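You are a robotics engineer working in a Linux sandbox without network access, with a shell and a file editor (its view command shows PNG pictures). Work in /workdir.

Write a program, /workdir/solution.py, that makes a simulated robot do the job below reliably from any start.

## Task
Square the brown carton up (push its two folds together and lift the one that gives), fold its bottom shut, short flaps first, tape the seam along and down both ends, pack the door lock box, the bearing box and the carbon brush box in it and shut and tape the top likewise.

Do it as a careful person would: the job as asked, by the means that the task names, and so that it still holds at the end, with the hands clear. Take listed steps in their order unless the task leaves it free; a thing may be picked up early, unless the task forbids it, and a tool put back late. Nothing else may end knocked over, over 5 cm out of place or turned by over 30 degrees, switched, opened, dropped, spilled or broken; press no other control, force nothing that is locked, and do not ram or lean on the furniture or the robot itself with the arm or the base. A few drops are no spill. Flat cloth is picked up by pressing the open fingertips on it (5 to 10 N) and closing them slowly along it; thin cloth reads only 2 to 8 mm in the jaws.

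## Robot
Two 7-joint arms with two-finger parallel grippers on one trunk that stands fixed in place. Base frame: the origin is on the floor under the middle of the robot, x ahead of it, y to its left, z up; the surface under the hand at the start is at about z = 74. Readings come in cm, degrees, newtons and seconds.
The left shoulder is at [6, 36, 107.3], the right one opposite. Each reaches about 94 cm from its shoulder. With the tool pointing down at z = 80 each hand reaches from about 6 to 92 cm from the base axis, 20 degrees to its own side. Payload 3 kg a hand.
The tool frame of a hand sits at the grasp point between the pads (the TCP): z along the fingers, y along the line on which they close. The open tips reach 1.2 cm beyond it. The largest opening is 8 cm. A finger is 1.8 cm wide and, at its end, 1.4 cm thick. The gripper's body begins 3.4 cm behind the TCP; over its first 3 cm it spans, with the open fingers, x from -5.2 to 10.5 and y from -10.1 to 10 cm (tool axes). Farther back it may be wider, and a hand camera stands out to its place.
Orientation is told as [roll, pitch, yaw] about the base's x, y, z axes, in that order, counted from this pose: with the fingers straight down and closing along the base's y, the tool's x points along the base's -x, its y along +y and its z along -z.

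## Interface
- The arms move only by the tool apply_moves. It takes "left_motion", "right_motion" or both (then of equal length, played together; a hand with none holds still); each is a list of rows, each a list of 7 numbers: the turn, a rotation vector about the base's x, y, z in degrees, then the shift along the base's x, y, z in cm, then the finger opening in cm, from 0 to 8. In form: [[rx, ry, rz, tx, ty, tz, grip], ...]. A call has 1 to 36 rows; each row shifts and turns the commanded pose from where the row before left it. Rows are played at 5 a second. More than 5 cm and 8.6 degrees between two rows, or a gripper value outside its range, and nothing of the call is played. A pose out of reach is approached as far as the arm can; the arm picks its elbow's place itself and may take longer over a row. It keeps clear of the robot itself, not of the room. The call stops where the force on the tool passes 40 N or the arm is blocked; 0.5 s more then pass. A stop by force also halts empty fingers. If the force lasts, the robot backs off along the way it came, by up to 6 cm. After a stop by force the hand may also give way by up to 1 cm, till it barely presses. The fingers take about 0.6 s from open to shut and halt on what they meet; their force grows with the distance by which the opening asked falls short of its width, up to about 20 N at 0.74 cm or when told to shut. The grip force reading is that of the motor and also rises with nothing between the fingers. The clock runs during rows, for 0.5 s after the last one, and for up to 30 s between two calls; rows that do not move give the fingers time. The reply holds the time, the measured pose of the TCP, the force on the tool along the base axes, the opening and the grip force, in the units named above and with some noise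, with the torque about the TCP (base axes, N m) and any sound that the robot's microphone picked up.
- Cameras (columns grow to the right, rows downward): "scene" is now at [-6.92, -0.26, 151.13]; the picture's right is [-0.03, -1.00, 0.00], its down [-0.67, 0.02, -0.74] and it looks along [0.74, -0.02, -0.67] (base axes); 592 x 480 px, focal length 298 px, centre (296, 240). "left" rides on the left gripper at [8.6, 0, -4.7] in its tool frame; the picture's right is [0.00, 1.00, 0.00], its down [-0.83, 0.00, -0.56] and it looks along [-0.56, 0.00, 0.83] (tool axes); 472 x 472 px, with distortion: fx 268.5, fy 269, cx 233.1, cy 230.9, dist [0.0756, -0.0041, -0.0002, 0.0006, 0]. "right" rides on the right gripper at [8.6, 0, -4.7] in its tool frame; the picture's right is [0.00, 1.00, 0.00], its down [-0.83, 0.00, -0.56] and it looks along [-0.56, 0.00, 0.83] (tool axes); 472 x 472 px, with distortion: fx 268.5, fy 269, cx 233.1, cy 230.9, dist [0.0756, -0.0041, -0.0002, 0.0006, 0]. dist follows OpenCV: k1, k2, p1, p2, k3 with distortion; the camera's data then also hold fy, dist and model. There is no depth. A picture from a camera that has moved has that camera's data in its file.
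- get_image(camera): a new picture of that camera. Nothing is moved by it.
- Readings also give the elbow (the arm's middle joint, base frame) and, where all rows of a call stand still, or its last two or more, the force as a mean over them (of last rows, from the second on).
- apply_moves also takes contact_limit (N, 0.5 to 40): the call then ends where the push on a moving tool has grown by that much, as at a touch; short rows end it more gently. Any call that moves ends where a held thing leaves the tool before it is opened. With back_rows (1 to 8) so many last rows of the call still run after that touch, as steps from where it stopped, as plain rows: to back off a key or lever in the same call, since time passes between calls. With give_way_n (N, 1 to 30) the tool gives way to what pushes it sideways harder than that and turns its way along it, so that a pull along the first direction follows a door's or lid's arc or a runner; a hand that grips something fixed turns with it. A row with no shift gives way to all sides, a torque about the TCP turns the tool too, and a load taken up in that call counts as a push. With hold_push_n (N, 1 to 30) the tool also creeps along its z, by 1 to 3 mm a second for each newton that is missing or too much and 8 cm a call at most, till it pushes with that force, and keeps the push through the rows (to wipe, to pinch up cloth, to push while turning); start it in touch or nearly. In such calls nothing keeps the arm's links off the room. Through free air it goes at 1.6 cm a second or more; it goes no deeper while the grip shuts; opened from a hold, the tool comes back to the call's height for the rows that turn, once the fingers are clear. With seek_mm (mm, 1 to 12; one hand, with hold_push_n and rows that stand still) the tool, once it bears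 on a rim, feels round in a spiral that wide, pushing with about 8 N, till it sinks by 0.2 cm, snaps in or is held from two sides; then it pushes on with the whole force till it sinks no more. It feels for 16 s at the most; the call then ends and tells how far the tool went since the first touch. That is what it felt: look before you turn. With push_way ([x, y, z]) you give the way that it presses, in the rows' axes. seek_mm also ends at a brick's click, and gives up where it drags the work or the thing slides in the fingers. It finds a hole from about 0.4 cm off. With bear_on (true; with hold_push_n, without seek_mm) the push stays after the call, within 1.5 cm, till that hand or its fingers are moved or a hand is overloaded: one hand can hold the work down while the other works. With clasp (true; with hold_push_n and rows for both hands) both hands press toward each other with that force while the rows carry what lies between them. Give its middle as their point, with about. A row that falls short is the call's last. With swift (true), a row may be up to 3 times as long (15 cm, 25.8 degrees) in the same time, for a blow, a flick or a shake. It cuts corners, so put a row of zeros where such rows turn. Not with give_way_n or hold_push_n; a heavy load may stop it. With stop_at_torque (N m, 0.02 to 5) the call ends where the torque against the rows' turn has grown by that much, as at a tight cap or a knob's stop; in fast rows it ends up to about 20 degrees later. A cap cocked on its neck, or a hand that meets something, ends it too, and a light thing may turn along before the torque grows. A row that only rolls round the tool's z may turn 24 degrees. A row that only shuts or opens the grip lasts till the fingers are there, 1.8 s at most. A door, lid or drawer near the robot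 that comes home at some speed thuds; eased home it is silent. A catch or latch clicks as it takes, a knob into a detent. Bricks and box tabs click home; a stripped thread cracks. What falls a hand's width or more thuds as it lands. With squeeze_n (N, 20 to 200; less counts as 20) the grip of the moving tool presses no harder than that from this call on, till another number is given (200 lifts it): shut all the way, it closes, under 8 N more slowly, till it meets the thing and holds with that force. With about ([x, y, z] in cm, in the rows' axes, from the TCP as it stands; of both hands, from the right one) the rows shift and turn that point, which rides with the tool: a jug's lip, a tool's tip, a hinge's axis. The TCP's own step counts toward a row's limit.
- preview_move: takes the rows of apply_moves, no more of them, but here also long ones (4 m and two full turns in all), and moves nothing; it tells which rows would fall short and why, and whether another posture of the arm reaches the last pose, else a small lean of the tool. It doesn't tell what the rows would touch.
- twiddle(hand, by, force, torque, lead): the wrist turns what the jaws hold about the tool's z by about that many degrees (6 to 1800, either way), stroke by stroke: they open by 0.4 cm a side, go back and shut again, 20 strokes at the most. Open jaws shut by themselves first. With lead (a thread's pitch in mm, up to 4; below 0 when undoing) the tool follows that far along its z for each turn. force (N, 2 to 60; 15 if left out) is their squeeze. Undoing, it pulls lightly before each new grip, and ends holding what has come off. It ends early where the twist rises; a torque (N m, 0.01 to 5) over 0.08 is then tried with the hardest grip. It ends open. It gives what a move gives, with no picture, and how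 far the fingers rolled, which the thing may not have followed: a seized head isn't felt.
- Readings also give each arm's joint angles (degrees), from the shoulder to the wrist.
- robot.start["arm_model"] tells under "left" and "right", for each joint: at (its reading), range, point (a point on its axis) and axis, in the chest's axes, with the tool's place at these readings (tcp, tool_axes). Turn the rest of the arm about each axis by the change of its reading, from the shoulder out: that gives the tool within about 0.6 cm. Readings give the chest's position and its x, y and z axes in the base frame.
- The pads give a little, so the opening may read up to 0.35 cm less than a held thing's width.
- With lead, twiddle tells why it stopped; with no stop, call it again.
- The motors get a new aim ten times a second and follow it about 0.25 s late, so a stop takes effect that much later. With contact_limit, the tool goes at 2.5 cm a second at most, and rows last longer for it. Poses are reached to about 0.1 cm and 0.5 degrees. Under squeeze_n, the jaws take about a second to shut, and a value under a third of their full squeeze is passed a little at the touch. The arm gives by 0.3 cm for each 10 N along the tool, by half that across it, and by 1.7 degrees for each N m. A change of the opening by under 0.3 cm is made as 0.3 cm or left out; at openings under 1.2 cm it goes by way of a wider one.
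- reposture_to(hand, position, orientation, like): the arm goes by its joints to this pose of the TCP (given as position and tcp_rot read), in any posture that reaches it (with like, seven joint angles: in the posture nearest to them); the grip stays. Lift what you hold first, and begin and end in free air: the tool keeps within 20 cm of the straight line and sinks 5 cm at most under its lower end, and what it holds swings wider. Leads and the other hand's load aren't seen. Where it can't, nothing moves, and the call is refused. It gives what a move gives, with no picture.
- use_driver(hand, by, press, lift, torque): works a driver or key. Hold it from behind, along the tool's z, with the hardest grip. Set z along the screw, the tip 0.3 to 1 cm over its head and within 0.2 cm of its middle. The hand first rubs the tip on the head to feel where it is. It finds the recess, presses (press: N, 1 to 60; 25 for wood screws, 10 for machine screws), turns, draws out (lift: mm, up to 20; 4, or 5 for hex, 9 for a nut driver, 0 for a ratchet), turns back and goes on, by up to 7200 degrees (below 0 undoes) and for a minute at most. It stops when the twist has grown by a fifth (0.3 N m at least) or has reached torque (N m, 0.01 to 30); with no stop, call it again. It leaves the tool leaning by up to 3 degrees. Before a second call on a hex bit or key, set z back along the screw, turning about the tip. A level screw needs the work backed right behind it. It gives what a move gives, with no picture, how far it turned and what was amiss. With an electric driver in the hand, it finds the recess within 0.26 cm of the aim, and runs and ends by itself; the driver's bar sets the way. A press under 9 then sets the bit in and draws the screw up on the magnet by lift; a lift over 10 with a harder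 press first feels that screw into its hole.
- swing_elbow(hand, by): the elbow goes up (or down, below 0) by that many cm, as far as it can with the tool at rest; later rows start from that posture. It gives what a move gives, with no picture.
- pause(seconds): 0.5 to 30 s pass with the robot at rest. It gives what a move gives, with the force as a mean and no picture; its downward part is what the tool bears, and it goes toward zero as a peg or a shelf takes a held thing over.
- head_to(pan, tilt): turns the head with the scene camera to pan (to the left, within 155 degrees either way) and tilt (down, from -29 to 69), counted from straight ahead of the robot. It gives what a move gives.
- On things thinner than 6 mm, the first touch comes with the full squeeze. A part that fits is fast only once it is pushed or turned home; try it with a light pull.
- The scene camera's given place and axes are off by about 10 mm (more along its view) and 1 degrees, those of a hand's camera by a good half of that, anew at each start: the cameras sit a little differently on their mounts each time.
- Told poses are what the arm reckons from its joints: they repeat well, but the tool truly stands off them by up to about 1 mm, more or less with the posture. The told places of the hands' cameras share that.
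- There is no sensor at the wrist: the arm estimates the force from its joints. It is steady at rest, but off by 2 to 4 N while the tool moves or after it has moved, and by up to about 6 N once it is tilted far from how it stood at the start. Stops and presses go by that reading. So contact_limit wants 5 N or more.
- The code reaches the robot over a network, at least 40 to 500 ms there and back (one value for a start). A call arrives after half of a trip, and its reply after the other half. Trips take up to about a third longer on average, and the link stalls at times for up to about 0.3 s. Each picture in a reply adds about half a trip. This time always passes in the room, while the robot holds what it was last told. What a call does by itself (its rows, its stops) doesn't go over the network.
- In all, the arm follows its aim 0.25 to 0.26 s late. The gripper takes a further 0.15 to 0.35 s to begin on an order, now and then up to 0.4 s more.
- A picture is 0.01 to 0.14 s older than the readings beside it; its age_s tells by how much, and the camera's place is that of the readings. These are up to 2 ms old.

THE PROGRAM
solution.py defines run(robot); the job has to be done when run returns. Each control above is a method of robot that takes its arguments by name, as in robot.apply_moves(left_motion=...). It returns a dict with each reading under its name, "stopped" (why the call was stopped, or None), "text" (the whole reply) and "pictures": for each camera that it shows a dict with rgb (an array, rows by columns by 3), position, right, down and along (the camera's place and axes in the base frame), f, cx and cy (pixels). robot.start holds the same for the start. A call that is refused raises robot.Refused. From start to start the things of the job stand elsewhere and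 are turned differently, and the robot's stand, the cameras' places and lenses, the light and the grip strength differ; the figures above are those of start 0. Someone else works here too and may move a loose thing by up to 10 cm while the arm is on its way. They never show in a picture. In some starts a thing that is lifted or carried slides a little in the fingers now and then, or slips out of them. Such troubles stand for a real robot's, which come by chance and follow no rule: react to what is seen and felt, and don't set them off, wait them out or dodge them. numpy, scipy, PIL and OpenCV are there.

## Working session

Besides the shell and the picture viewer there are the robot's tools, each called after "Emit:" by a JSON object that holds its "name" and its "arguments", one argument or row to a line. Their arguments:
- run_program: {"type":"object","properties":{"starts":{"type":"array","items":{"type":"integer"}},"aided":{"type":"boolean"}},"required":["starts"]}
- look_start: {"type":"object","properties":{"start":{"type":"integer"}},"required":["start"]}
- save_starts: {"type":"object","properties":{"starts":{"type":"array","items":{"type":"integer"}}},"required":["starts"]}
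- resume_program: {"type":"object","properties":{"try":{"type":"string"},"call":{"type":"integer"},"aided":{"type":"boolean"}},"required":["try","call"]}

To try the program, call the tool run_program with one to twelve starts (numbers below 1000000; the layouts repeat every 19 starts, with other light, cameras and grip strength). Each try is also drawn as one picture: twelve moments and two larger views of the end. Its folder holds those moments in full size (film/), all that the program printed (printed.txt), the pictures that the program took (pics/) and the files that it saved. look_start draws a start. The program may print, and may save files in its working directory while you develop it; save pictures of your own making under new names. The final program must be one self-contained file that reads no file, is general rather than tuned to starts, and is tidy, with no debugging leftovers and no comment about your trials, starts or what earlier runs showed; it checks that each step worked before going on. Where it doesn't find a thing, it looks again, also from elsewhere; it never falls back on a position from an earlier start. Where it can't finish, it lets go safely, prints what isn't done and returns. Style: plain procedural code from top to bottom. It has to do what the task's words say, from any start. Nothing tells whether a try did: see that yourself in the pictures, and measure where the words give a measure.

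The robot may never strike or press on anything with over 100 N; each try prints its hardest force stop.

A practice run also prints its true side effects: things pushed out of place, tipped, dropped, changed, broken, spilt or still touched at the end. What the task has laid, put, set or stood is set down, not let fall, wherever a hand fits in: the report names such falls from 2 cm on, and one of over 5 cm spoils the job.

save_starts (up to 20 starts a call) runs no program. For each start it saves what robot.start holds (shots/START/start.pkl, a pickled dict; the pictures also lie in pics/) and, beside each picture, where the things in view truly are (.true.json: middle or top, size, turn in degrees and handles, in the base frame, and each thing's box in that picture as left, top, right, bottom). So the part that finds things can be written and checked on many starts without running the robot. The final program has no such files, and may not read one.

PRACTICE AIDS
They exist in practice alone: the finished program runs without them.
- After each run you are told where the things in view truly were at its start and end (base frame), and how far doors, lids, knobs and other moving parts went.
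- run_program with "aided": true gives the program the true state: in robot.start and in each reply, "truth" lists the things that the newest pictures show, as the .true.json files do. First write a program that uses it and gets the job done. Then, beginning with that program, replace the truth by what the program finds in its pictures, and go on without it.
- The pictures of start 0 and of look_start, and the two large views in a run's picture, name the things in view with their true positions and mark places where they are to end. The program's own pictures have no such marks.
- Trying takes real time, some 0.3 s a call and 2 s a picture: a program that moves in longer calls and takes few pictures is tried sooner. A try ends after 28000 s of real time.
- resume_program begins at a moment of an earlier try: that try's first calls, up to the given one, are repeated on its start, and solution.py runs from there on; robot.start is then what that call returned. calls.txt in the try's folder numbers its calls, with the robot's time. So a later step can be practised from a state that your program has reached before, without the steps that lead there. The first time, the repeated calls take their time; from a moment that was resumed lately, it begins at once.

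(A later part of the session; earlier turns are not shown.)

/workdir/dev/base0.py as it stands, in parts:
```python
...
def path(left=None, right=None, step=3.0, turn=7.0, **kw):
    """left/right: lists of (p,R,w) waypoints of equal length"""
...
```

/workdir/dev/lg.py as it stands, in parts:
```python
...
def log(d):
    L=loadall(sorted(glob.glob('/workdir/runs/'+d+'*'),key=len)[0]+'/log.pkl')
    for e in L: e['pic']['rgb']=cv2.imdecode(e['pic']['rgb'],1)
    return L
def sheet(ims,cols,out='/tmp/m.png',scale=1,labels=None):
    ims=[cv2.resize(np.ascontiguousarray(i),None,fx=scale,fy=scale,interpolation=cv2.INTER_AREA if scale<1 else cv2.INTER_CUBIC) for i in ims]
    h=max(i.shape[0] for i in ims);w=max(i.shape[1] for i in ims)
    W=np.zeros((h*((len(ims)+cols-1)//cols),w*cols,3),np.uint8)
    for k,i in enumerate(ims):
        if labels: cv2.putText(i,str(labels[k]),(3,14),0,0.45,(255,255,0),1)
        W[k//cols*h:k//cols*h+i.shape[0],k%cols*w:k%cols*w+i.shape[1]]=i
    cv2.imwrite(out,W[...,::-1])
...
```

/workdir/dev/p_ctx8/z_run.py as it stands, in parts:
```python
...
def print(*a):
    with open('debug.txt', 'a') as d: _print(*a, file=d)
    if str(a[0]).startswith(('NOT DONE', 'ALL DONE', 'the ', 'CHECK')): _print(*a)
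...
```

Emit:
{"name": "run_program", "arguments": {
  "starts": [170,171,172,173,174,175,176,177,178,179,180,160],
  "aided": true
}}

```text
start 170: the program ran to its end; ended at 775 s after 360 calls; force stops 0; side effects: none; picture: runs/097_start170/film.png
truly, at the start (base frame, cm): brown carton middle [74.1, -21.1, 74.2], turned -103.0 degrees; door lock box middle [78.8, -1.9, 76.0], turned -66.0 degrees; brown carton inside top [69.8, -20.0, 81.3], turned -103.0 degrees; bearing box middle [64.4, 15.0, 75.0], turned 71.0 degrees; carbon brush box middle [58.7, -0.1, 75.3], turned 49.0 degrees; brown carton back bottom flap middle [62.5, -32.7, 75.1], turned to 0.0 degrees (shut 90.0, open 0.0); brown carton back wall middle [70.9, -34.7, 75.1], turned to 178.0 degrees (shut 90.0, open 0.0); brown carton front bottom flap middle [65.7, -19.1, 74.2], turned to 0.0 degrees (shut 90.0, open 0.0); brown carton left bottom flap middle [66.8, -16.2, 74.8], turned to 0.0 degrees (shut 90.0, open 0.0); brown carton back top flap middle [79.3, -36.7, 75.1], turned to 0.0 degrees (shut 90.0, open 0.0); brown carton left wall middle [74.8, -18.1, 74.8], turned to 2.0 degrees (shut 90.0, open 0.0); brown carton front top flap middle [82.5, -23.0, 74.2], turned to 0.0 degrees (shut 90.0, open 0.0); brown carton left top flap middle [82.8, -20.0, 74.8], turned to 0.0 degrees (shut 90.0, open 0.0); red tape gun middle [72.9, -64.6, 76.9], turned 10.0 degrees
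truly, at the end (base frame, cm): brown carton middle [64.1, -7.5, 79.2], turned 0.0 degrees; brown carton back top flap middle [64.4, -18.3, 84.3], turned to 90.2 degrees (shut 90.0, open 0.0); brown carton left top flap middle [57.6, -14.6, 83.9], turned to 90.0 degrees (shut 90.0, open 0.0); brown carton back wall middle [64.4, -21.9, 79.2], turned to 92.0 degrees (shut 90.0, open 0.0); brown carton left wall middle [54.0, -14.7, 79.2], turned to 88.0 degrees (shut 90.0, open 0.0)
truly, parts that move: brown carton back bottom flap turns from 90 (shut) to 0 (open) degrees: 0 at the start, 0 to 90.4 on the way, 90 at the end; brown carton back wall turns from 90 (shut) to 0 (open) degrees: 178 at the start, 45 to 178 on the way, 92 at the end; brown carton front bottom flap turns from 90 (shut) to 0 (open) degrees: 0 at the start, -0.1 to 90.3 on the way, 90 at the end; brown carton left bottom flap turns from 90 (shut) to 0 (open) degrees: 0 at the start, 0 to 166.7 on the way, 89.7 at the end; brown carton back top flap turns from 90 (shut) to 0 (open) degrees: 0 at the start, -100.1 to 90.3 on the way, 90.2 at the end; brown carton left wall turns from 90 (shut) to 0 (open) degrees: 2 at the start, 2 to 135 on the way, 88 at the end; brown carton front top flap turns from 90 (shut) to 0 (open) degrees: 0 at the start, -97.8 to 90.4 on the way, 90.3 at the end; brown carton left top flap turns from 90 (shut) to 0 (open) degrees: 0 at the start, -98.7 to 167.2 on the way, 90 at the end
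the door lock box slipped from the fingers
ALL DONE 775.4

start 171: the program ran to its end; ended at 805 s after 364 calls; force stops 0; side effects: none; picture: runs/097_start171/film.png
truly, at the start (base frame, cm): brown carton middle [72.6, -25.0, 74.2], turned -67.0 degrees; door lock box middle [61.1, -6.4, 76.0], turned 73.0 degrees; brown carton inside top [68.5, -26.8, 81.3], turned -67.0 degrees; bearing box middle [73.2, -2.4, 75.0], turned 52.0 degrees; carbon brush box middle [78.8, 14.0, 75.3], turned 53.0 degrees; brown carton left bottom flap middle [63.9, -25.5, 74.8], turned to 0.0 degrees (shut 90.0, open 0.0); brown carton front bottom flap middle [64.7, -28.4, 74.2], turned to 0.0 degrees (shut 90.0, open 0.0); brown carton back bottom flap middle [70.2, -41.3, 75.1], turned to 0.0 degrees (shut 90.0, open 0.0); brown carton right bottom flap middle [71.7, -43.9, 74.4], turned to -0.0 degrees (shut 90.0, open 0.0); brown carton left wall middle [71.5, -22.3, 74.8], turned to 2.0 degrees (shut 90.0, open 0.0); brown carton back wall middle [78.1, -37.9, 75.1], turned to 178.0 degrees (shut 90.0, open 0.0)
truly, at the end (base frame, cm): brown carton middle [69.1, -7.1, 79.2], turned -1.0 degrees; brown carton left top flap middle [62.5, -14.1, 83.9], turned to 90.0 degrees (shut 90.0, open 0.0); brown carton back top flap middle [69.3, -17.9, 84.3], turned to 90.2 degrees (shut 90.0, open 0.0); brown carton left wall middle [59.0, -14.1, 79.2], turned to 88.2 degrees (shut 90.0, open 0.0); brown carton back wall middle [69.2, -21.5, 79.2], turned to 91.8 degrees (shut 90.0, open 0.0)
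truly, parts that move: brown carton left bottom flap turns from 90 (shut) to 0 (open) degrees: 0 at the start, 0 to 164.6 on the way, 89.7 at the end; brown carton front bottom flap turns from 90 (shut) to 0 (open) degrees: 0 at the start, 0 to 90.3 on the way, 90 at the end; brown carton back bottom flap turns from 90 (shut) to 0 (open) degrees: 0 at the start, 0 to 90.3 on the way, 90 at the end; brown carton right bottom flap turns from 90 (shut) to 0 (open) degrees: -0 at the start, -0 to 168 on the way, 89.7 at the end; brown carton left wall turns from 90 (shut) to 0 (open) degrees: 2 at the start, 2 to 135 on the way, 88.2 at the end; brown carton back wall turns from 90 (shut) to 0 (open) degrees: 178 at the start, 45 to 178 on the way, 91.8 at the end; brown carton left top flap turns from 90 (shut) to 0 (open) degrees: 0 at the start, -97.4 to 167.3 on the way, 90 at the end; brown carton front top flap turns from 90 (shut) to 0 (open) degrees: 0 at the start, -99.3 to 90.3 on the way, 90.3 at the end
ALL DONE 805.0

start 172: the program ran to its end; ended at 868 s after 370 calls; force stops 0; side effects: none; picture: runs/097_start172/film.png
truly, at the start (base frame, cm): door lock box middle [69.8, 0.4, 76.0], turned 147.0 degrees; brown carton inside top [70.2, -23.1, 81.3], turned -88.0 degrees; bearing box middle [81.5, -4.0, 75.0], turned 78.0 degrees; carbon brush box middle [77.6, 13.4, 75.3], turned -85.0 degrees; brown carton back bottom flap middle [66.5, -37.2, 75.1], turned to 0.0 degrees (shut 90.0, open 0.0); brown carton front bottom flap middle [66.0, -23.3, 74.2], turned to 0.0 degrees (shut 90.0, open 0.0); brown carton left bottom flap middle [66.3, -20.2, 74.8], turned to 0.0 degrees (shut 90.0, open 0.0); brown carton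 right bottom flap middle [67.1, -40.2, 74.4], turned to -0.0 degrees (shut 90.0, open 0.0); brown carton back wall middle [75.2, -36.9, 75.1], turned to 178.0 degrees (shut 90.0, open 0.0); brown carton left wall middle [74.5, -19.9, 74.8], turned to 2.0 degrees (shut 90.0, open 0.0); brown carton left top flap middle [82.7, -19.6, 74.8], turned to 0.0 degrees (shut 90.0, open 0.0); brown carton back top flap middle [83.8, -36.5, 75.1], turned to 0.0 degrees (shut 90.0, open 0.0); brown carton front top flap middle [83.2, -22.6, 74.2], turned to 0.0 degrees (shut 90.0, open 0.0); folded blue t-shirt middle [74.5, 67.7, 77.1], turned -89.0 degrees
truly, at the end (base frame, cm): brown carton middle [64.1, -2.4, 79.2], turned -1.0 degrees; brown carton back top flap middle [64.4, -13.2, 84.3], turned to 90.2 degrees (shut 90.0, open 0.0)
truly, parts that move: brown carton back bottom flap turns from 90 (shut) to 0 (open) degrees: 0 at the start, 0 to 90.4 on the way, 90 at the end; brown carton front bottom flap turns from 90 (shut) to 0 (open) degrees: 0 at the start, -0.1 to 90.3 on the way, 90 at the end; brown carton left bottom flap turns from 90 (shut) to 0 (open) degrees: 0 at the start, 0 to 164.9 on the way, 89.7 at the end; brown carton right bottom flap turns from 90 (shut) to 0 (open) degrees: -0 at the start, -0 to 167.6 on the way, 89.7 at the end; brown carton back wall turns from 90 (shut) to 0 (open) degrees: 178 at the start, 45 to 178 on the way, 92 at the end; brown carton left wall turns from 90 (shut) to 0 (open) degrees: 2 at the start, 2 to 135 on the way, 88 at the end; brown carton left top flap turns from 90 (shut) to 0 (open) degrees: 0 at the start, -98.7 to 165.9 on the way, 90 at the end; brown carton back top flap turns from 90 (shut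) to 0 (open) degrees: 0 at the start, -96.8 to 90.4 on the way, 90.2 at the end
the door lock box slipped from the fingers
ALL DONE 868.0

start 173: the program ran to its end; ended at 1019 s after 430 calls; force stops 0; side effects: none; picture: runs/097_start173/film.png
truly, at the start (base frame, cm): brown carton middle [63.7, -15.4, 74.2], turned -93.0 degrees; door lock box middle [65.0, 3.3, 76.0], turned -115.0 degrees; brown carton inside top [59.3, -15.1, 81.3], turned -93.0 degrees; bearing box middle [81.3, 19.5, 75.0], turned 3.0 degrees; carbon brush box middle [67.5, 20.8, 75.3], turned -14.0 degrees; brown carton back bottom flap middle [54.4, -28.9, 75.1], turned to 0.0 degrees (shut 90.0, open 0.0); brown carton back wall middle [63.0, -29.3, 75.1], turned to 178.0 degrees (shut 90.0, open 0.0); brown carton front bottom flap middle [55.1, -14.9, 74.2], turned to 0.0 degrees (shut 90.0, open 0.0); brown carton left bottom flap middle [55.6, -12.0, 74.8], turned to 0.0 degrees (shut 90.0, open 0.0); brown carton left wall middle [63.9, -12.4, 74.8], turned to 2.0 degrees (shut 90.0, open 0.0); brown carton back top flap middle [71.7, -29.8, 75.1], turned to 0.0 degrees (shut 90.0, open 0.0); brown carton front top flap middle [72.3, -15.8, 74.2], turned to 0.0 degrees (shut 90.0, open 0.0); brown carton left top flap middle [72.1, -12.8, 74.8], turned to 0.0 degrees (shut 90.0, open 0.0)
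truly, at the end (base frame, cm): brown carton middle [63.8, 1.4, 79.2], turned 0.0 degrees
truly, parts that move: brown carton back bottom flap turns from 90 (shut) to 0 (open) degrees: 0 at the start, 0 to 90.3 on the way, 90 at the end; brown carton back wall turns from 90 (shut) to 0 (open) degrees: 178 at the start, 45 to 178 on the way, 92.7 at the end; brown carton front bottom flap turns from 90 (shut) to 0 (open) degrees: 0 at the start, -0.1 to 90.4 on the way, 90 at the end; brown carton left bottom flap turns from 90 (shut) to 0 (open) degrees: 0 at the start, 0 to 166.7 on the way, 89.7 at the end; brown carton left wall turns from 90 (shut) to 0 (open) degrees: 2 at the start, 2 to 135 on the way, 87.3 at the end; brown carton back top flap turns from 90 (shut) to 0 (open) degrees: 0 at the start, -98.3 to 90.4 on the way, 90.2 at the end; brown carton front top flap turns from 90 (shut) to 0 (open) degrees: 0 at the start, -98.4 to 90.4 on the way, 90.3 at the end; brown carton left top flap turns from 90 (shut) to 0 (open) degrees: 0 at the start, -100.6 to 166.2 on the way, 90 at the end
the carbon brush box slipped from the fingers
the bearing box slipped from the fingers
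ALL DONE 1019.1

start 174: the program ran to its end; ended at 829 s after 335 calls; force stops 0; side effects: none; picture: runs/097_start174/film.png
truly, at the start (base frame, cm): brown carton middle [73.6, -24.6, 74.2], turned -72.0 degrees; door lock box middle [66.7, -6.9, 76.0], turned 143.0 degrees; brown carton inside top [69.4, -26.0, 81.3], turned -72.0 degrees; bearing box middle [67.5, 18.9, 75.0], turned 105.0 degrees; carbon brush box middle [67.4, 3.8, 75.3], turned -87.0 degrees; brown carton front bottom flap middle [65.4, -27.2, 74.2], turned to 0.0 degrees (shut 90.0, open 0.0); brown carton left bottom flap middle [64.9, -24.2, 74.8], turned to 0.0 degrees (shut 90.0, open 0.0); brown carton back bottom flap middle [69.6, -40.5, 75.1], turned to 0.0 degrees (shut 90.0, open 0.0); brown carton right bottom flap middle [70.9, -43.3, 74.4], turned to -0.0 degrees (shut 90.0, open 0.0); brown carton left wall middle [72.7, -21.7, 74.8], turned to 2.0 degrees (shut 90.0, open 0.0); brown carton back wall middle [77.9, -37.9, 75.1], turned to 178.0 degrees (shut 90.0, open 0.0); red tape gun middle [70.5, -57.0, 76.9], turned 12.0 degrees; brown carton left top flap middle [80.6, -19.3, 74.8], turned to 0.0 degrees (shut 90.0, open 0.0); brown carton front top flap middle [81.9, -22.0, 74.2], turned to 0.0 degrees (shut 90.0, open 0.0); brown carton back top flap middle [86.1, -35.3, 75.1], turned to 0.0 degrees (shut 90.0, open 0.0)
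truly, at the end (base frame, cm): brown carton middle [63.9, -7.1, 79.2], turned -1.0 degrees; brown carton back top flap middle [64.4, -17.8, 84.3], turned to 90.2 degrees (shut 90.0, open 0.0); brown carton left top flap middle [57.5, -14.0, 83.9], turned to 90.0 degrees (shut 90.0, open 0.0); brown carton back wall middle [64.4, -21.4, 79.2], turned to 92.7 degrees (shut 90.0, open 0.0); brown carton left wall middle [53.9, -14.1, 79.2], turned to 87.3 degrees (shut 90.0, open 0.0); red tape gun middle [70.7, -56.7, 76.9], turned 12.0 degrees
truly, parts that move: brown carton front bottom flap turns from 90 (shut) to 0 (open) degrees: 0 at the start, -0.1 to 90.3 on the way, 90 at the end; brown carton left bottom flap turns from 90 (shut) to 0 (open) degrees: 0 at the start, 0 to 166.4 on the way, 89.7 at the end; brown carton back bottom flap turns from 90 (shut) to 0 (open) degrees: 0 at the start, 0 to 90.4 on the way, 90 at the end; brown carton right bottom flap turns from 90 (shut) to 0 (open) degrees: -0 at the start, -0 to 167.9 on the way, 89.7 at the end; brown carton left wall turns from 90 (shut) to 0 (open) degrees: 2 at the start, 2 to 135 on the way, 87.3 at the end; brown carton back wall turns from 90 (shut) to 0 (open) degrees: 178 at the start, 45 to 178 on the way, 92.7 at the end; brown carton left top flap turns from 90 (shut) to 0 (open) degrees: 0 at the start, -97.5 to 167.4 on the way, 90 at the end; brown carton front top flap turns from 90 (shut) to 0 (open) degrees: 0 at the start, -100.7 to 90.4 on the way, 90.3 at the end
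ALL DONE 828.6

start 175: the program ran to its end; ended at 766 s after 348 calls; force stops 0; side effects: none; picture: runs/097_start175/film.png
truly, at the start (base frame, cm): brown carton middle [70.7, -15.9, 74.2], turned -77.0 degrees; door lock box middle [88.6, 17.1, 76.0], turned -175.0 degrees; brown carton inside top [66.3, -17.0, 81.3], turned -77.0 degrees; bearing box middle [70.7, 2.6, 75.0], turned -35.0 degrees; carbon brush box middle [67.9, 17.3, 75.3], turned -140.0 degrees; brown carton back bottom flap middle [65.5, -31.6, 75.1], turned to 0.0 degrees (shut 90.0, open 0.0); brown carton front bottom flap middle [62.3, -17.9, 74.2], turned to 0.0 degrees (shut 90.0, open 0.0); brown carton left bottom flap middle [61.9, -14.9, 74.8], turned to 0.0 degrees (shut 90.0, open 0.0); brown carton back wall middle [73.9, -29.6, 75.1], turned to 178.0 degrees (shut 90.0, open 0.0); brown carton left wall middle [70.0, -13.0, 74.8], turned to 2.0 degrees (shut 90.0, open 0.0); brown carton back top flap middle [82.3, -27.6, 75.1], turned to 0.0 degrees (shut 90.0, open 0.0); brown carton left top flap middle [78.0, -11.1, 74.8], turned to 0.0 degrees (shut 90.0, open 0.0); brown carton front top flap middle [79.1, -13.9, 74.2], turned to 0.0 degrees (shut 90.0, open 0.0)
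truly, at the end (base frame, cm): brown carton middle [63.7, 1.5, 79.2], turned 0.0 degrees
truly, parts that move: brown carton back bottom flap turns from 90 (shut) to 0 (open) degrees: 0 at the start, 0 to 90.4 on the way, 90.1 at the end; brown carton front bottom flap turns from 90 (shut) to 0 (open) degrees: 0 at the start, -0.4 to 90.3 on the way, 90.1 at the end; brown carton left bottom flap turns from 90 (shut) to 0 (open) degrees: 0 at the start, 0 to 167 on the way, 89.7 at the end; brown carton back wall turns from 90 (shut) to 0 (open) degrees: 178 at the start, 45 to 178 on the way, 92.1 at the end; brown carton left wall turns from 90 (shut) to 0 (open) degrees: 2 at the start, 2 to 135 on the way, 87.9 at the end; brown carton back top flap turns from 90 (shut) to 0 (open) degrees: 0 at the start, -98.3 to 90.3 on the way, 90.2 at the end; brown carton left top flap turns from 90 (shut) to 0 (open) degrees: 0 at the start, -99.8 to 167.2 on the way, 90 at the end; brown carton front top flap turns from 90 (shut) to 0 (open) degrees: 0 at the start, -99.2 to 90.4 on the way, 90.3 at the end
ALL DONE 766.3

start 176: the program ran to its end; ended at 819 s after 326 calls; force stops 0; side effects: none; picture: runs/097_start176/film.png
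truly, at the start (base frame, cm): brown carton middle [70.8, -10.7, 74.2], turned -115.0 degrees; door lock box middle [79.1, 7.8, 76.0], turned -43.0 degrees; brown carton inside top [66.7, -8.8, 81.3], turned -115.0 degrees; bearing box middle [64.3, 28.6, 75.0], turned -27.0 degrees; carbon brush box middle [75.6, 26.7, 75.3], turned 100.0 degrees; brown carton back bottom flap middle [57.1, -19.8, 75.1], turned to 0.0 degrees (shut 90.0, open 0.0); brown carton back wall middle [64.9, -23.4, 75.1], turned to 178.0 degrees (shut 90.0, open 0.0); brown carton front bottom flap middle [62.9, -7.1, 74.2], turned to 0.0 degrees (shut 90.0, open 0.0); brown carton left bottom flap middle [64.6, -4.5, 74.8], turned to 0.0 degrees (shut 90.0, open 0.0); brown carton back top flap middle [72.8, -27.0, 75.1], turned to 0.0 degrees (shut 90.0, open 0.0); brown carton left wall middle [72.0, -8.0, 74.8], turned to 2.0 degrees (shut 90.0, open 0.0); brown carton front top flap middle [78.6, -14.3, 74.2], turned to 0.0 degrees (shut 90.0, open 0.0); brown carton left top flap middle [79.5, -11.4, 74.8], turned to 0.0 degrees (shut 90.0, open 0.0); red tape gun middle [70.9, -47.5, 76.9], turned 0.0 degrees
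truly, at the end (base frame, cm): brown carton middle [63.6, 1.3, 79.2], turned 1.0 degrees; red tape gun middle [71.0, -48.0, 76.9], turned 0.0 degrees
truly, parts that move: brown carton back bottom flap turns from 90 (shut) to 0 (open) degrees: 0 at the start, 0 to 90.4 on the way, 90 at the end; brown carton back wall turns from 90 (shut) to 0 (open) degrees: 178 at the start, 45 to 178 on the way, 92.1 at the end; brown carton front bottom flap turns from 90 (shut) to 0 (open) degrees: 0 at the start, -0.1 to 90.3 on the way, 90 at the end; brown carton left bottom flap turns from 90 (shut) to 0 (open) degrees: 0 at the start, 0 to 164.4 on the way, 89.7 at the end; brown carton back top flap turns from 90 (shut) to 0 (open) degrees: 0 at the start, -97.8 to 90.3 on the way, 90.2 at the end; brown carton left wall turns from 90 (shut) to 0 (open) degrees: 2 at the start, 2 to 135 on the way, 87.9 at the end; brown carton front top flap turns from 90 (shut) to 0 (open) degrees: 0 at the start, -102.2 to 90.4 on the way, 90.3 at the end; brown carton left top flap turns from 90 (shut) to 0 (open) degrees: 0 at the start, -99.6 to 164.8 on the way, 90 at the end
ALL DONE 819.3

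start 177: the program ran to its end; ended at 856 s after 380 calls; force stops 0; side effects: none; picture: runs/097_start177/film.png
truly, at the start (base frame, cm): brown carton middle [78.5, -23.9, 74.2], turned -103.0 degrees; door lock box middle [70.8, 2.7, 76.0], turned -47.0 degrees; brown carton inside top [74.2, -22.9, 81.3], turned -103.0 degrees; bearing box middle [84.4, -1.2, 75.0], turned -13.0 degrees; carbon brush box middle [73.6, 17.4, 75.3], turned -16.0 degrees; brown carton back bottom flap middle [66.9, -35.6, 75.1], turned to 0.0 degrees (shut 90.0, open 0.0); brown carton right bottom flap middle [66.6, -38.6, 74.4], turned to -0.0 degrees (shut 90.0, open 0.0); brown carton back wall middle [75.3, -37.5, 75.1], turned to 178.0 degrees (shut 90.0, open 0.0); brown carton front bottom flap middle [70.1, -22.0, 74.2], turned to 0.0 degrees (shut 90.0, open 0.0); brown carton left bottom flap middle [71.1, -19.1, 74.8], turned to 0.0 degrees (shut 90.0, open 0.0); brown carton left wall middle [79.2, -21.0, 74.8], turned to 2.0 degrees (shut 90.0, open 0.0); brown carton back top flap middle [83.8, -39.5, 75.1], turned to 0.0 degrees (shut 90.0, open 0.0); brown carton front top flap middle [86.9, -25.8, 74.2], turned to 0.0 degrees (shut 90.0, open 0.0); brown carton left top flap middle [87.2, -22.8, 74.8], turned to 0.0 degrees (shut 90.0, open 0.0)
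truly, at the end (base frame, cm): brown carton middle [71.9, 2.3, 79.2], turned -8.0 degrees
truly, parts that move: brown carton back bottom flap turns from 90 (shut) to 0 (open) degrees: 0 at the start, 0 to 90.4 on the way, 90 at the end; brown carton right bottom flap turns from 90 (shut) to 0 (open) degrees: -0 at the start, -0 to 167.7 on the way, 89.7 at the end; brown carton back wall turns from 90 (shut) to 0 (open) degrees: 178 at the start, 45 to 178 on the way, 91.5 at the end; brown carton front bottom flap turns from 90 (shut) to 0 (open) degrees: 0 at the start, 0 to 90.3 on the way, 90.1 at the end; brown carton left bottom flap turns from 90 (shut) to 0 (open) degrees: 0 at the start, 0 to 166.8 on the way, 89.7 at the end; brown carton left wall turns from 90 (shut) to 0 (open) degrees: 2 at the start, 2 to 135 on the way, 88.5 at the end; brown carton back top flap turns from 90 (shut) to 0 (open) degrees: 0 at the start, -97.3 to 90.4 on the way, 90.2 at the end; brown carton front top flap turns from 90 (shut) to 0 (open) degrees: 0 at the start, -100.1 to 90.4 on the way, 90.3 at the end
ALL DONE 856.1

start 178: the program ran to its end; ended at 748 s after 365 calls; force stops 4, the hardest at 49 N; side effects: none; picture: runs/097_start178/film.png
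truly, at the start (base frame, cm): brown carton middle [66.0, -12.8, 74.2], turned -80.0 degrees; door lock box middle [64.7, 18.5, 76.0], turned 158.0 degrees; brown carton inside top [61.6, -13.5, 81.3], turned -80.0 degrees; bearing box middle [83.2, 24.3, 75.0], turned -155.0 degrees; carbon brush box middle [83.4, 8.1, 75.3], turned 49.0 degrees; brown carton back bottom flap middle [59.9, -28.0, 75.1], turned to 0.0 degrees (shut 90.0, open 0.0); brown carton front bottom flap middle [57.5, -14.3, 74.2], turned to 0.0 degrees (shut 90.0, open 0.0); brown carton left bottom flap middle [57.4, -11.2, 74.8], turned to 0.0 degrees (shut 90.0, open 0.0); brown carton back wall middle [68.4, -26.6, 75.1], turned to 178.0 degrees (shut 90.0, open 0.0); brown carton left wall middle [65.5, -9.8, 74.8], turned to 2.0 degrees (shut 90.0, open 0.0); brown carton back top flap middle [76.9, -25.1, 75.1], turned to 0.0 degrees (shut 90.0, open 0.0); brown carton front top flap middle [74.5, -11.3, 74.2], turned to 0.0 degrees (shut 90.0, open 0.0); brown carton left top flap middle [73.6, -8.4, 74.8], turned to 0.0 degrees (shut 90.0, open 0.0)
truly, at the end (base frame, cm): brown carton middle [65.2, 1.9, 79.2], turned 0.0 degrees; door lock box middle [65.5, -4.6, 76.3], turned 92.0 degrees; bearing box middle [65.4, -4.2, 79.3], turned -88.0 degrees; brown carton front top flap middle [65.2, 2.8, 87.7], turned to -15.2 degrees (shut 90.0, open 0.0); brown carton back top flap middle [65.8, -12.2, 87.9], turned to 5.1 degrees (shut 90.0, open 0.0); brown carton left top flap middle [58.7, -5.1, 84.9], turned to 74.2 degrees (shut 90.0, open 0.0); brown carton back wall middle [65.8, -12.5, 79.2], turned to 92.7 degrees (shut 90.0, open 0.0); brown carton right top flap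 middle [72.1, -5.5, 83.9], turned to 90.3 degrees (shut 90.0, open 0.0); brown carton left wall middle [55.3, -5.3, 79.2], turned to 87.3 degrees (shut 90.0, open 0.0); brown carton back bottom flap middle [65.8, -8.9, 74.2], turned to 90.0 degrees (shut 90.0, open 0.0); brown carton right wall middle [75.7, -5.4, 79.2], turned to 87.3 degrees (shut 90.0, open 0.0)
truly, parts that move: brown carton back bottom flap turns from 90 (shut) to 0 (open) degrees: 0 at the start, 0 to 90.4 on the way, 90 at the end; brown carton front bottom flap turns from 90 (shut) to 0 (open) degrees: 0 at the start, -0.2 to 90.3 on the way, 90 at the end; brown carton left bottom flap turns from 90 (shut) to 0 (open) degrees: 0 at the start, 0 to 166.9 on the way, 89.7 at the end; brown carton back wall turns from 90 (shut) to 0 (open) degrees: 178 at the start, 45 to 178 on the way, 92.7 at the end; brown carton left wall turns from 90 (shut) to 0 (open) degrees: 2 at the start, 2 to 135 on the way, 87.3 at the end; brown carton back top flap turns from 90 (shut) to 0 (open) degrees: 0 at the start, -97.2 to 20.4 on the way, 5.1 at the end; brown carton front top flap turns from 90 (shut) to 0 (open) degrees: 0 at the start, -101.3 to 1.3 on the way, -15.2 at the end; brown carton left top flap turns from 90 (shut) to 0 (open) degrees: 0 at the start, -100.9 to 136.5 on the way, 74.2 at the end
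the tape gun slipped from the fingers
the carbon brush box slipped from the fingers
the carbon brush box slipped from the fingers
NOT DONE: fold the top shut - Trouble('the carton does not take the shape that it should') | line ['fold_shut:1416', 'reshape:1376']

start 179: the program ran to its end; ended at 749 s after 340 calls; force stops 0; side effects: none; picture: runs/097_start179/film.png
truly, at the start (base frame, cm): brown carton middle [64.2, -8.6, 74.2], turned -100.0 degrees; door lock box middle [59.4, 23.8, 76.0], turned -119.0 degrees; brown carton inside top [59.8, -7.9, 81.3], turned -100.0 degrees; bearing box middle [82.5, 18.4, 75.0], turned 117.0 degrees; carbon brush box middle [72.6, 15.0, 75.3], turned 25.0 degrees; brown carton back wall middle [61.8, -22.4, 75.1], turned to 178.0 degrees (shut 90.0, open 0.0); brown carton back top flap middle [70.3, -23.9, 75.1], turned to 0.0 degrees (shut 90.0, open 0.0); brown carton back bottom flap middle [53.3, -21.0, 75.1], turned to 0.0 degrees (shut 90.0, open 0.0); brown carton front top flap middle [72.7, -10.1, 74.2], turned to 0.0 degrees (shut 90.0, open 0.0); brown carton left wall middle [64.7, -5.7, 74.8], turned to 2.0 degrees (shut 90.0, open 0.0); brown carton left top flap middle [72.8, -7.1, 74.8], turned to 0.0 degrees (shut 90.0, open 0.0); brown carton front bottom flap middle [55.7, -7.2, 74.2], turned to 0.0 degrees (shut 90.0, open 0.0); brown carton left bottom flap middle [56.6, -4.3, 74.8], turned to 0.0 degrees (shut 90.0, open 0.0); leaflet middle [101.7, -14.8, 87.3], turned -91.0 degrees
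truly, at the end (base frame, cm): brown carton middle [63.7, 0.8, 79.2], turned -1.0 degrees
truly, parts that move: brown carton back wall turns from 90 (shut) to 0 (open) degrees: 178 at the start, 45 to 178 on the way, 91.2 at the end; brown carton back top flap turns from 90 (shut) to 0 (open) degrees: 0 at the start, -100.1 to 90.4 on the way, 90.2 at the end; brown carton back bottom flap turns from 90 (shut) to 0 (open) degrees: 0 at the start, 0 to 90.4 on the way, 90.1 at the end; brown carton front top flap turns from 90 (shut) to 0 (open) degrees: 0 at the start, -97.1 to 90.4 on the way, 90.4 at the end; brown carton left wall turns from 90 (shut) to 0 (open) degrees: 2 at the start, 2 to 135 on the way, 88.8 at the end; brown carton left top flap turns from 90 (shut) to 0 (open) degrees: 0 at the start, -100.5 to 164.2 on the way, 90.1 at the end; brown carton front bottom flap turns from 90 (shut) to 0 (open) degrees: 0 at the start, -0.1 to 90.4 on the way, 90.1 at the end; brown carton left bottom flap turns from 90 (shut) to 0 (open) degrees: 0 at the start, 0 to 165.8 on the way, 89.7 at the end
ALL DONE 748.8

start 180: the program ran to its end; ended at 782 s after 355 calls; force stops 0; side effects: none; picture: runs/097_start180/film.png
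truly, at the start (base frame, cm): brown carton middle [68.9, -8.9, 74.2], turned -98.0 degrees; door lock box middle [67.8, 23.6, 76.0], turned 27.0 degrees; brown carton inside top [64.5, -8.3, 81.3], turned -98.0 degrees; bearing box middle [79.7, 5.8, 75.0], turned 174.0 degrees; carbon brush box middle [67.4, 11.9, 75.3], turned -132.0 degrees; brown carton back bottom flap middle [58.5, -21.6, 75.1], turned to 0.0 degrees (shut 90.0, open 0.0); brown carton back wall middle [67.1, -22.7, 75.1], turned to 178.0 degrees (shut 90.0, open 0.0); brown carton front bottom flap middle [60.4, -7.7, 74.2], turned to 0.0 degrees (shut 90.0, open 0.0); brown carton back top flap middle [75.6, -23.9, 75.1], turned to 0.0 degrees (shut 90.0, open 0.0); brown carton left bottom flap middle [61.2, -4.8, 74.8], turned to 0.0 degrees (shut 90.0, open 0.0); brown carton left wall middle [69.3, -5.9, 74.8], turned to 2.0 degrees (shut 90.0, open 0.0); brown carton front top flap middle [77.5, -10.0, 74.2], turned to 0.0 degrees (shut 90.0, open 0.0); brown carton left top flap middle [77.5, -7.0, 74.8], turned to 0.0 degrees (shut 90.0, open 0.0)
truly, at the end (base frame, cm): brown carton middle [64.1, 1.2, 79.2], turned -1.0 degrees
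truly, parts that move: brown carton back bottom flap turns from 90 (shut) to 0 (open) degrees: 0 at the start, 0 to 90.4 on the way, 90 at the end; brown carton back wall turns from 90 (shut) to 0 (open) degrees: 178 at the start, 45 to 178 on the way, 91.7 at the end; brown carton front bottom flap turns from 90 (shut) to 0 (open) degrees: 0 at the start, -0.3 to 90.4 on the way, 90 at the end; brown carton back top flap turns from 90 (shut) to 0 (open) degrees: 0 at the start, -98.5 to 90.3 on the way, 90.2 at the end; brown carton left bottom flap turns from 90 (shut) to 0 (open) degrees: 0 at the start, 0 to 166.9 on the way, 89.7 at the end; brown carton left wall turns from 90 (shut) to 0 (open) degrees: 2 at the start, 2 to 135 on the way, 88.3 at the end; brown carton front top flap turns from 90 (shut) to 0 (open) degrees: 0 at the start, -99.3 to 90.4 on the way, 90.3 at the end; brown carton left top flap turns from 90 (shut) to 0 (open) degrees: 0 at the start, -101.4 to 165.6 on the way, 90 at the end
ALL DONE 781.8

start 160: the program ran to its end; ended at 783 s after 361 calls; force stops 0; side effects: none; picture: runs/097_start160/film.png
truly, at the start (base frame, cm): brown carton middle [64.2, -8.7, 74.2], turned -100.0 degrees; door lock box middle [59.4, 23.7, 76.0], turned -119.0 degrees; brown carton inside top [59.8, -7.9, 81.3], turned -100.0 degrees; bearing box middle [82.6, 18.4, 75.0], turned 117.0 degrees; carbon brush box middle [72.6, 14.9, 75.3], turned 25.0 degrees; brown carton back wall middle [61.8, -22.4, 75.1], turned to 178.0 degrees (shut 90.0, open 0.0); brown carton back bottom flap middle [53.3, -21.0, 75.1], turned to 0.0 degrees (shut 90.0, open 0.0); brown carton back top flap middle [70.3, -23.9, 75.1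], turned to 0.0 degrees (shut 90.0, open 0.0); brown carton front bottom flap middle [55.7, -7.2, 74.2], turned to 0.0 degrees (shut 90.0, open 0.0); brown carton left wall middle [64.7, -5.7, 74.8], turned to 2.0 degrees (shut 90.0, open 0.0); brown carton front top flap middle [72.7, -10.1, 74.2], turned to 0.0 degrees (shut 90.0, open 0.0); brown carton left bottom flap middle [56.6, -4.3, 74.8], turned to 0.0 degrees (shut 90.0, open 0.0); brown carton left top flap middle [72.8, -7.1, 74.8], turned to 0.0 degrees (shut 90.0, open 0.0); red tape gun middle [86.9, -50.5, 76.9], turned -5.0 degrees
truly, at the end (base frame, cm): brown carton middle [63.7, 1.3, 79.2], turned 0.0 degrees
truly, parts that move: brown carton back wall turns from 90 (shut) to 0 (open) degrees: 178 at the start, 45 to 178 on the way, 91.9 at the end; brown carton back bottom flap turns from 90 (shut) to 0 (open) degrees: 0 at the start, 0 to 90.4 on the way, 90 at the end; brown carton back top flap turns from 90 (shut) to 0 (open) degrees: 0 at the start, -100.3 to 90.3 on the way, 90.2 at the end; brown carton front bottom flap turns from 90 (shut) to 0 (open) degrees: 0 at the start, 0 to 90.3 on the way, 90.1 at the end; brown carton left wall turns from 90 (shut) to 0 (open) degrees: 2 at the start, 2 to 135 on the way, 88.1 at the end; brown carton front top flap turns from 90 (shut) to 0 (open) degrees: 0 at the start, -97.9 to 90.4 on the way, 90.3 at the end; brown carton left bottom flap turns from 90 (shut) to 0 (open) degrees: 0 at the start, 0 to 168.8 on the way, 89.7 at the end; brown carton left top flap turns from 90 (shut) to 0 (open) degrees: 0 at the start, -98.7 to 166.3 on the way, 90 at the end
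the bearing box slipped from the fingers
ALL DONE 782.6
```

```bash
cd /workdir/runs && awk '/^# 8/,0' 097_start178/debug.txt | tail -n +32 | grep -v "^  see fit carton.*share 0.[0-5]" | cut -c1-185 | head -75
```

```text
      c253 apply t528.4 | l [65.4, -5.5, 96.5] F[1, -1, 1] w6.97 | r [44.0, -45.0, 108.0] F[2, -1, -1] w7.95  
      c255 apply t531.7 | l [64.3, 35.1, 96.2] F[-1, -1, 0] w7.97 | r [44.0, -45.0, 108.0] F[0, -1, -2] w7.95  
  see find carbon brush box [67.  35.1] -0.0 share 0.99 [] moved [0.  0.1] ERR [ 0.02 -0.03] -0.0 
  see find carbon brush box [66.9 35.1] 12.9 share 0.28 [] moved [-0.1  0.1] ERR [-0.05  0.03] 12.9 
  see find carbon brush box [64.6 34.9] 82.2 share 0.36 [] moved [-2.4 -0.1] ERR [-2.44 -0.16] -7.8 
      c257 apply t533.8 | l [67.0, 35.0, 83.7] F[0, -1, 2] w6.57 | r [44.0, -45.0, 108.0] F[0, 1, -1] w7.95  
  see still_at carbon brush box [67.  35.1] 0.1 share 0.98 [] moved [-0. -0.] ERR [ 0.01 -0.04] 0.1 
      c259 apply t535.0 | l [67.0, 35.0, 78.7] F[1, 0, 3] w6.57 | r [44.0, -45.0, 108.0] F[0, 0, -1] w7.95  
      c260 apply t536.8 | l [67.0, 35.1, 75.7] F[1, 0, 3] w6.57 | r [44.0, -45.0, 108.0] F[0, 0, -1] w7.95  
      c261 apply t538.6 | l [67.0, 35.1, 75.7] F[1, 0, 2] w3.91 | r [44.0, -45.0, 108.0] F[0, 0, -1] w7.95  
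      c263 apply t540.3 | l [66.9, 35.0, 80.2] F[0, 0, 1] w2.91 | r [44.0, -45.0, 108.0] F[0, 0, -2] w7.95  stopped in row 5 (left hand): the held thing left the tool; the commanded pos
the carbon brush box slipped from the fingers
      c264 apply t543.3 | l [66.9, 35.0, 92.2] F[0, 1, 1] w5.01 | r [44.0, -45.0, 108.0] F[0, 0, -1] w7.95  
      c265 apply t544.9 | l [64.2, 35.1, 96.2] F[2, -1, 1] w8.0 | r [44.0, -45.0, 108.0] F[1, 0, -2] w7.95  
  see find carbon brush box [67.  35.4] -0.4 share 1.00 [] moved [-0.1  0.3] ERR [-0.04 -0.05] -0.4 
  see find carbon brush box [66.8 35.3] -13.2 share 0.27 [] moved [-0.2  0.2] ERR [-0.16 -0.08] -13.2 
  see find carbon brush box [66.4 35.5] 91.9 share 0.39 [] moved [-0.6  0.5] ERR [-0.6   0.13] 1.9 
      c267 apply t546.9 | l [67.0, 35.3, 83.7] F[0, 0, 0] w6.6 | r [44.0, -45.0, 108.0] F[1, 0, -1] w7.95  
  see still_at carbon brush box [67.  35.4] -0.6 share 0.99 [] moved [0. 0.] ERR [-0.02 -0.03] -0.6 
      c269 apply t548.1 | l [67.0, 35.3, 78.7] F[1, -1, 1] w6.6 | r [44.0, -45.0, 108.0] F[1, 0, -1] w7.95  
      c270 apply t549.8 | l [67.0, 35.4, 75.7] F[0, 0, 2] w6.6 | r [44.0, -45.0, 108.0] F[1, 0, -2] w7.95  
      c271 apply t552.4 | l [67.0, 35.4, 75.7] F[0, 0, 2] w3.9 | r [44.0, -45.0, 108.0] F[1, 0, -2] w7.95  
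      c273 apply t554.1 | l [67.0, 35.4, 80.2] F[2, 0, 0] w3.9 | r [44.0, -45.0, 108.0] F[1, 0, -2] w7.95  
  seat carbon brush box 0.222 0.991
      c275 apply t555.6 | l [64.6, 25.5, 80.4] F[0, 0, 1] w3.9 | r [44.0, -45.0, 108.0] F[0, -1, -2] w7.95  
      c276 apply t558.2 | l [65.0, 4.0, 93.2] F[2, 1, 2] w0.0 | r [43.9, -45.0, 108.0] F[1, -1, -2] w7.95 thud stopped in row 9 (left hand): the held thing left the tool; the commanded 
the carbon brush box slipped from the fingers
      c277 apply t561.0 | l [65.0, 4.0, 105.2] F[0, 0, 0] w4.98 | r [44.0, -45.0, 108.0] F[2, -2, -2] w7.95  
      c278 apply t562.7 | l [65.5, -5.5, 96.4] F[0, 0, 1] w7.98 | r [43.9, -45.0, 108.0] F[0, -1, -2] w7.95  
      c280 apply t564.8 | l [62.5, 5.3, 96.2] F[0, -1, 2] w7.98 | r [44.0, -45.0, 108.0] F[1, 0, -1] w7.95  
  see find carbon brush box [67.9 15.7] 89.4 share 0.09 [] moved [ 2.8 11.7] ERR [2.96 5.75] -3.6 
      c282 apply t566.8 | l [60.4, 6.4, 101.7] F[1, 0, 0] w7.98 | r [44.0, -45.0, 108.0] F[0, 0, -1] w7.95  
  see find carbon brush box [64.8  9.9] 3.0 share 0.61 [] moved [-0.2  5.9] ERR [-0.07 -0.  ] -0.0 
  see find carbon brush box [64.8 10.5] 3.2 share 0.51 [] moved [-0.2  6.5] ERR [-0.08  0.63] 0.2 
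  see find carbon brush box [62.4  9.6] 91.2 share 0.53 [] moved [-2.6  5.6] ERR [-2.51 -0.33] -1.8 
      c284 apply t569.5 | l [60.4, 16.1, 107.1] F[1, -1, 1] w7.98 | r [44.0, -45.0, 108.0] F[1, -1, -1] w7.95  
  see find carbon brush box [64.8  9.8] 2.9 share 0.99 [] moved [ 0.  -0.1] ERR [-0.06 -0.12] -0.1 
  see find carbon brush box [64.5 10.5] 4.1 share 0.53 [] moved [-0.3  0.6] ERR [-0.4   0.62] 1.1 
  see find carbon brush box [63.  10.8] -5.0 share 0.46 [] moved [-1.9  0.9] ERR [-1.94  0.86] -8.0 
      c286 apply t573.5 | l [64.8, 22.4, 82.1] F[1, 0, 2] w0.91 | r [44.0, -45.0, 108.0] F[1, -1, -1] w7.95  
      c287 apply t575.4 | l [64.8, 9.7, 82.1] F[2, 2, 1] w0.91 | r [44.0, -45.0, 108.0] F[0, -1, -1] w7.95  
      c288 apply t576.4 | l [64.9, 9.7, 79.2] F[2, 2, 3] w0.91 | r [44.0, -45.0, 108.0] F[0, -1, -1] w7.95  
      c289 apply t578.5 | l [64.9, 9.7, 78.2] F[2, 0, 4] w0.91 | r [44.0, -45.0, 108.0] F[0, -1, -1] w7.95  stopped in row 8 (left hand): the force on the tool changed by as much as was
      c290 apply t582.5 | l [64.8, 22.2, 78.1] F[2, -1, 6] w0.91 | r [44.0, -45.0, 108.0] F[0, -1, -1] w7.95  
      c291 apply t583.6 | l [64.7, 22.2, 82.9] F[2, 2, 0] w0.91 | r [44.0, -45.0, 108.0] F[1, -2, 0] w7.95  
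      c292 apply t587.4 | l [62.1, 23.1, 96.2] F[1, 1, 1] w8.0 | r [44.0, -45.0, 108.0] F[2, -2, -1] w7.95  
  see find carbon brush box [64.8 22.4] 3.1 share 0.99 [] moved [-0.1 -0.1] ERR [-0.01  0.06] -0.9 
  see find carbon brush box [64.6 22.3] 15.5 share 0.34 [] moved [-0.3 -0.2] ERR [-0.24  0.01] 11.5 
  see find carbon brush box [62.3 22.3] 96.1 share 0.53 [] moved [-2.5 -0.2] ERR [-2.47 -0.01] 2.1 
      c294 apply t589.8 | l [64.9, 22.3, 83.7] F[1, 0, 1] w6.6 | r [44.0, -45.0, 108.0] F[2, -2, -2] w7.95  
  see still_at carbon brush box [64.8 22.3] 3.3 share 0.99 [] moved [-0. -0.] ERR [-0.03  0.02] -0.7 
      c296 apply t590.9 | l [64.9, 22.3, 78.8] F[2, -1, 1] w6.6 | r [44.0, -45.0, 108.0] F[2, -2, -2] w7.95  
      c297 apply t592.7 | l [64.8, 22.4, 75.7] F[1, 0, 2] w6.6 | r [44.0, -45.0, 108.0] F[2, -2, -2] w7.95  
      c298 apply t594.8 | l [64.8, 22.4, 75.7] F[1, 0, 2] w3.9 | r [44.0, -45.0, 108.0] F[1, -2, -2] w7.95  
      c300 apply t596.5 | l [64.8, 22.4, 80.2] F[2, 1, -1] w3.9 | r [44.0, -45.0, 108.0] F[1, -2, -2] w7.95  
  seat carbon brush box 0.224 0.997
      c302 apply t597.5 | l [64.6, 25.4, 80.4] F[1, 0, 1] w3.9 | r [44.0, -45.0, 108.0] F[1, -2, -3] w7.95  
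      c303 apply t600.9 | l [65.3, -5.5, 85.7] F[1, 1, 0] w3.9 | r [44.0, -45.0, 108.0] F[1, -1, -1] w7.95  
      c304 apply t604.5 | l [65.3, -5.5, 82.1] F[1, -1, 2] w3.9 | r [44.0, -45.0, 108.0] F[1, -1, -1] w7.95  stopped in row 15 (left hand): the force on the tool changed by as much as w
      c305 apply t607.5 | l [65.3, -5.5, 96.4] F[2, 0, 1] w5.7 | r [44.0, -45.0, 108.0] F[1, 0, -1] w7.95  
      c307 apply t610.9 | l [54.6, 8.4, 113.9] F[2, 0, 1] w8.0 | r [54.6, -19.5, 113.9] F[1, -2, -1] w7.95  
  see fit carton [64.2 -9.6] -0.7 share 0.95 [-2 -1  2 -1  2] moved [-0.2 -4.1] ERR [-0.12 -0.01] 2.3 babof=90 batf=-48 baw=93 fbof=90 ftf=-50 lbof=90 ltf=-50 lw=87 rbof=90 rtf=-49 rw=8
# 9 fold the top shut call 309 t 610.9
      c310 apply t617.7 | l [64.5, 11.2, 94.3] F[2, 2, 0] w6.0 | r [64.1, -30.4, 94.3] F[3, -1, 0] w5.95  
      c311 apply t619.7 | l [64.4, 8.0, 85.1] F[1, 2, 0] w6.0 | r [64.1, -27.3, 85.1] F[1, -2, -1] w5.95  
      c312 apply t622.9 | l [64.3, -0.6, 86.7] F[1, 7, 6] w6.0 | r [64.2, -18.6, 86.7] F[2, -5, 5] w5.96  
raised t623 | l [64.3, -0.6, 86.7] F[1, 7, 6] w6.0 q[14, 40, 9, 103, 86, 54, 42] | r [64.2, -18.6, 86.7] F[2, -5, 5] w5.96 q[-24, 38, 29, 113, 64, 56, 41] 
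      c313 apply t626.2 | l [64.4, 6.2, 98.1] F[2, 2, 0] w6.0 | r [64.2, -25.4, 98.1] F[1, 0, 0] w5.95  
      c314 apply t632.0 | l [54.5, 4.4, 113.9] F[0, 0, 1] w8.0 | r [54.5, -23.5, 113.9] F[1, 0, -1] w7.95  
  see fit carton [64.2 -9.5] -0.8 share 0.95 [ 1 -1  2 -2  3] moved [0. 0.] ERR [-0.07 -0.02] 2.2 babof=90 batf=-48 baw=93 fbof=90 ftf=-50 lbof=90 ltf=8 lw=87 rbof=90 rtf=7 rw=87
  see fit carton [64.2 -9.5] -0.8 share 0.72 [26  8  2 -2  3] moved [0.  0.1] ERR [-0.06 -0.01] 2.2 babof=90 batf=-48 baw=93 fbof=90 ftf=-50 lbof=90 ltf=8 lw=87 rbof=90 rtf=7 rw=87
      c317 apply t636.3 | l [64.4, 8.6, 94.4] F[1, 1, 2] w8.0 | r [63.9, -27.5, 94.4] F[0, -2, 0] w7.95  
      c318 apply t637.7 | l [64.5, 8.6, 86.4] F[2, 0, 2] w8.0 | r [63.9, -27.5, 86.3] F[0, -1, 1] w7.95  
      c319 apply t642.4 | l [64.5, 2.9, 82.8] F[0, -13, 21] w8.01 | r [64.0, -22.5, 81.6] F[3, 6, 3] w8.0  
short in t642 | l [64.5, 2.9, 82.8] F[0, -13, 21] w8.01 q[37, 40, -9, 99, 11, 41, 21] | r [64.0, -22.5, 81.6] F[3, 6, 3] w8.0 q[6, 31, 7, 117, -6, 32, 17] 
```

```bash
cd /workdir/dev && cat > /tmp/h.py <<'E'
import sys; sys.path.insert(0,'/workdir/dev')
from lg import log,sheet
import numpy as np,cv2
L=log('../runs/097_start178')
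idx=[i for i,e in enumerate(L) if 'box_is_packed' in e['tag']]
sel=idx[1:]+[idx[-1]+1,idx[-1]+3,idx[-1]+5,len(L)-2]
for i in sel:
    e=L[i]; t=e['truth'].get('carbon brush box'); print(i,e['tag'],t and (t['centre'],t['yaw'],t.get('tilt')))
sheet([cv2.resize(L[i]['pic']['rgb'][:400,36:436],(330,330)) for i in sel],4,labels=[str(i) for i in sel])
E
python /tmp/h.py
```

```text
65 box_is_packed pack pack_boxes ([67.0, 35.1, 75.3], 0.0, 0)
73 box_is_packed pack pack_boxes ([64.9, 9.9, 75.3], 3.0, 0)
81 box_is_packed pack pack_boxes ([65.3, -4.5, 76.7], 0.0, 90)
82 find_carton pack_boxes run ([65.3, -4.5, 76.7], 0.0, 90)
84 find_carton reshape fold_shut ([65.3, -4.5, 76.7], -1.0, 90)
86 find_carton shut_short_flaps fold_shut ([65.3, -4.0, 76.7], -1.0, 90)
97 find_carton reshape fold_shut ([60.5, -4.3, 76.7], 92.0, 90)
```

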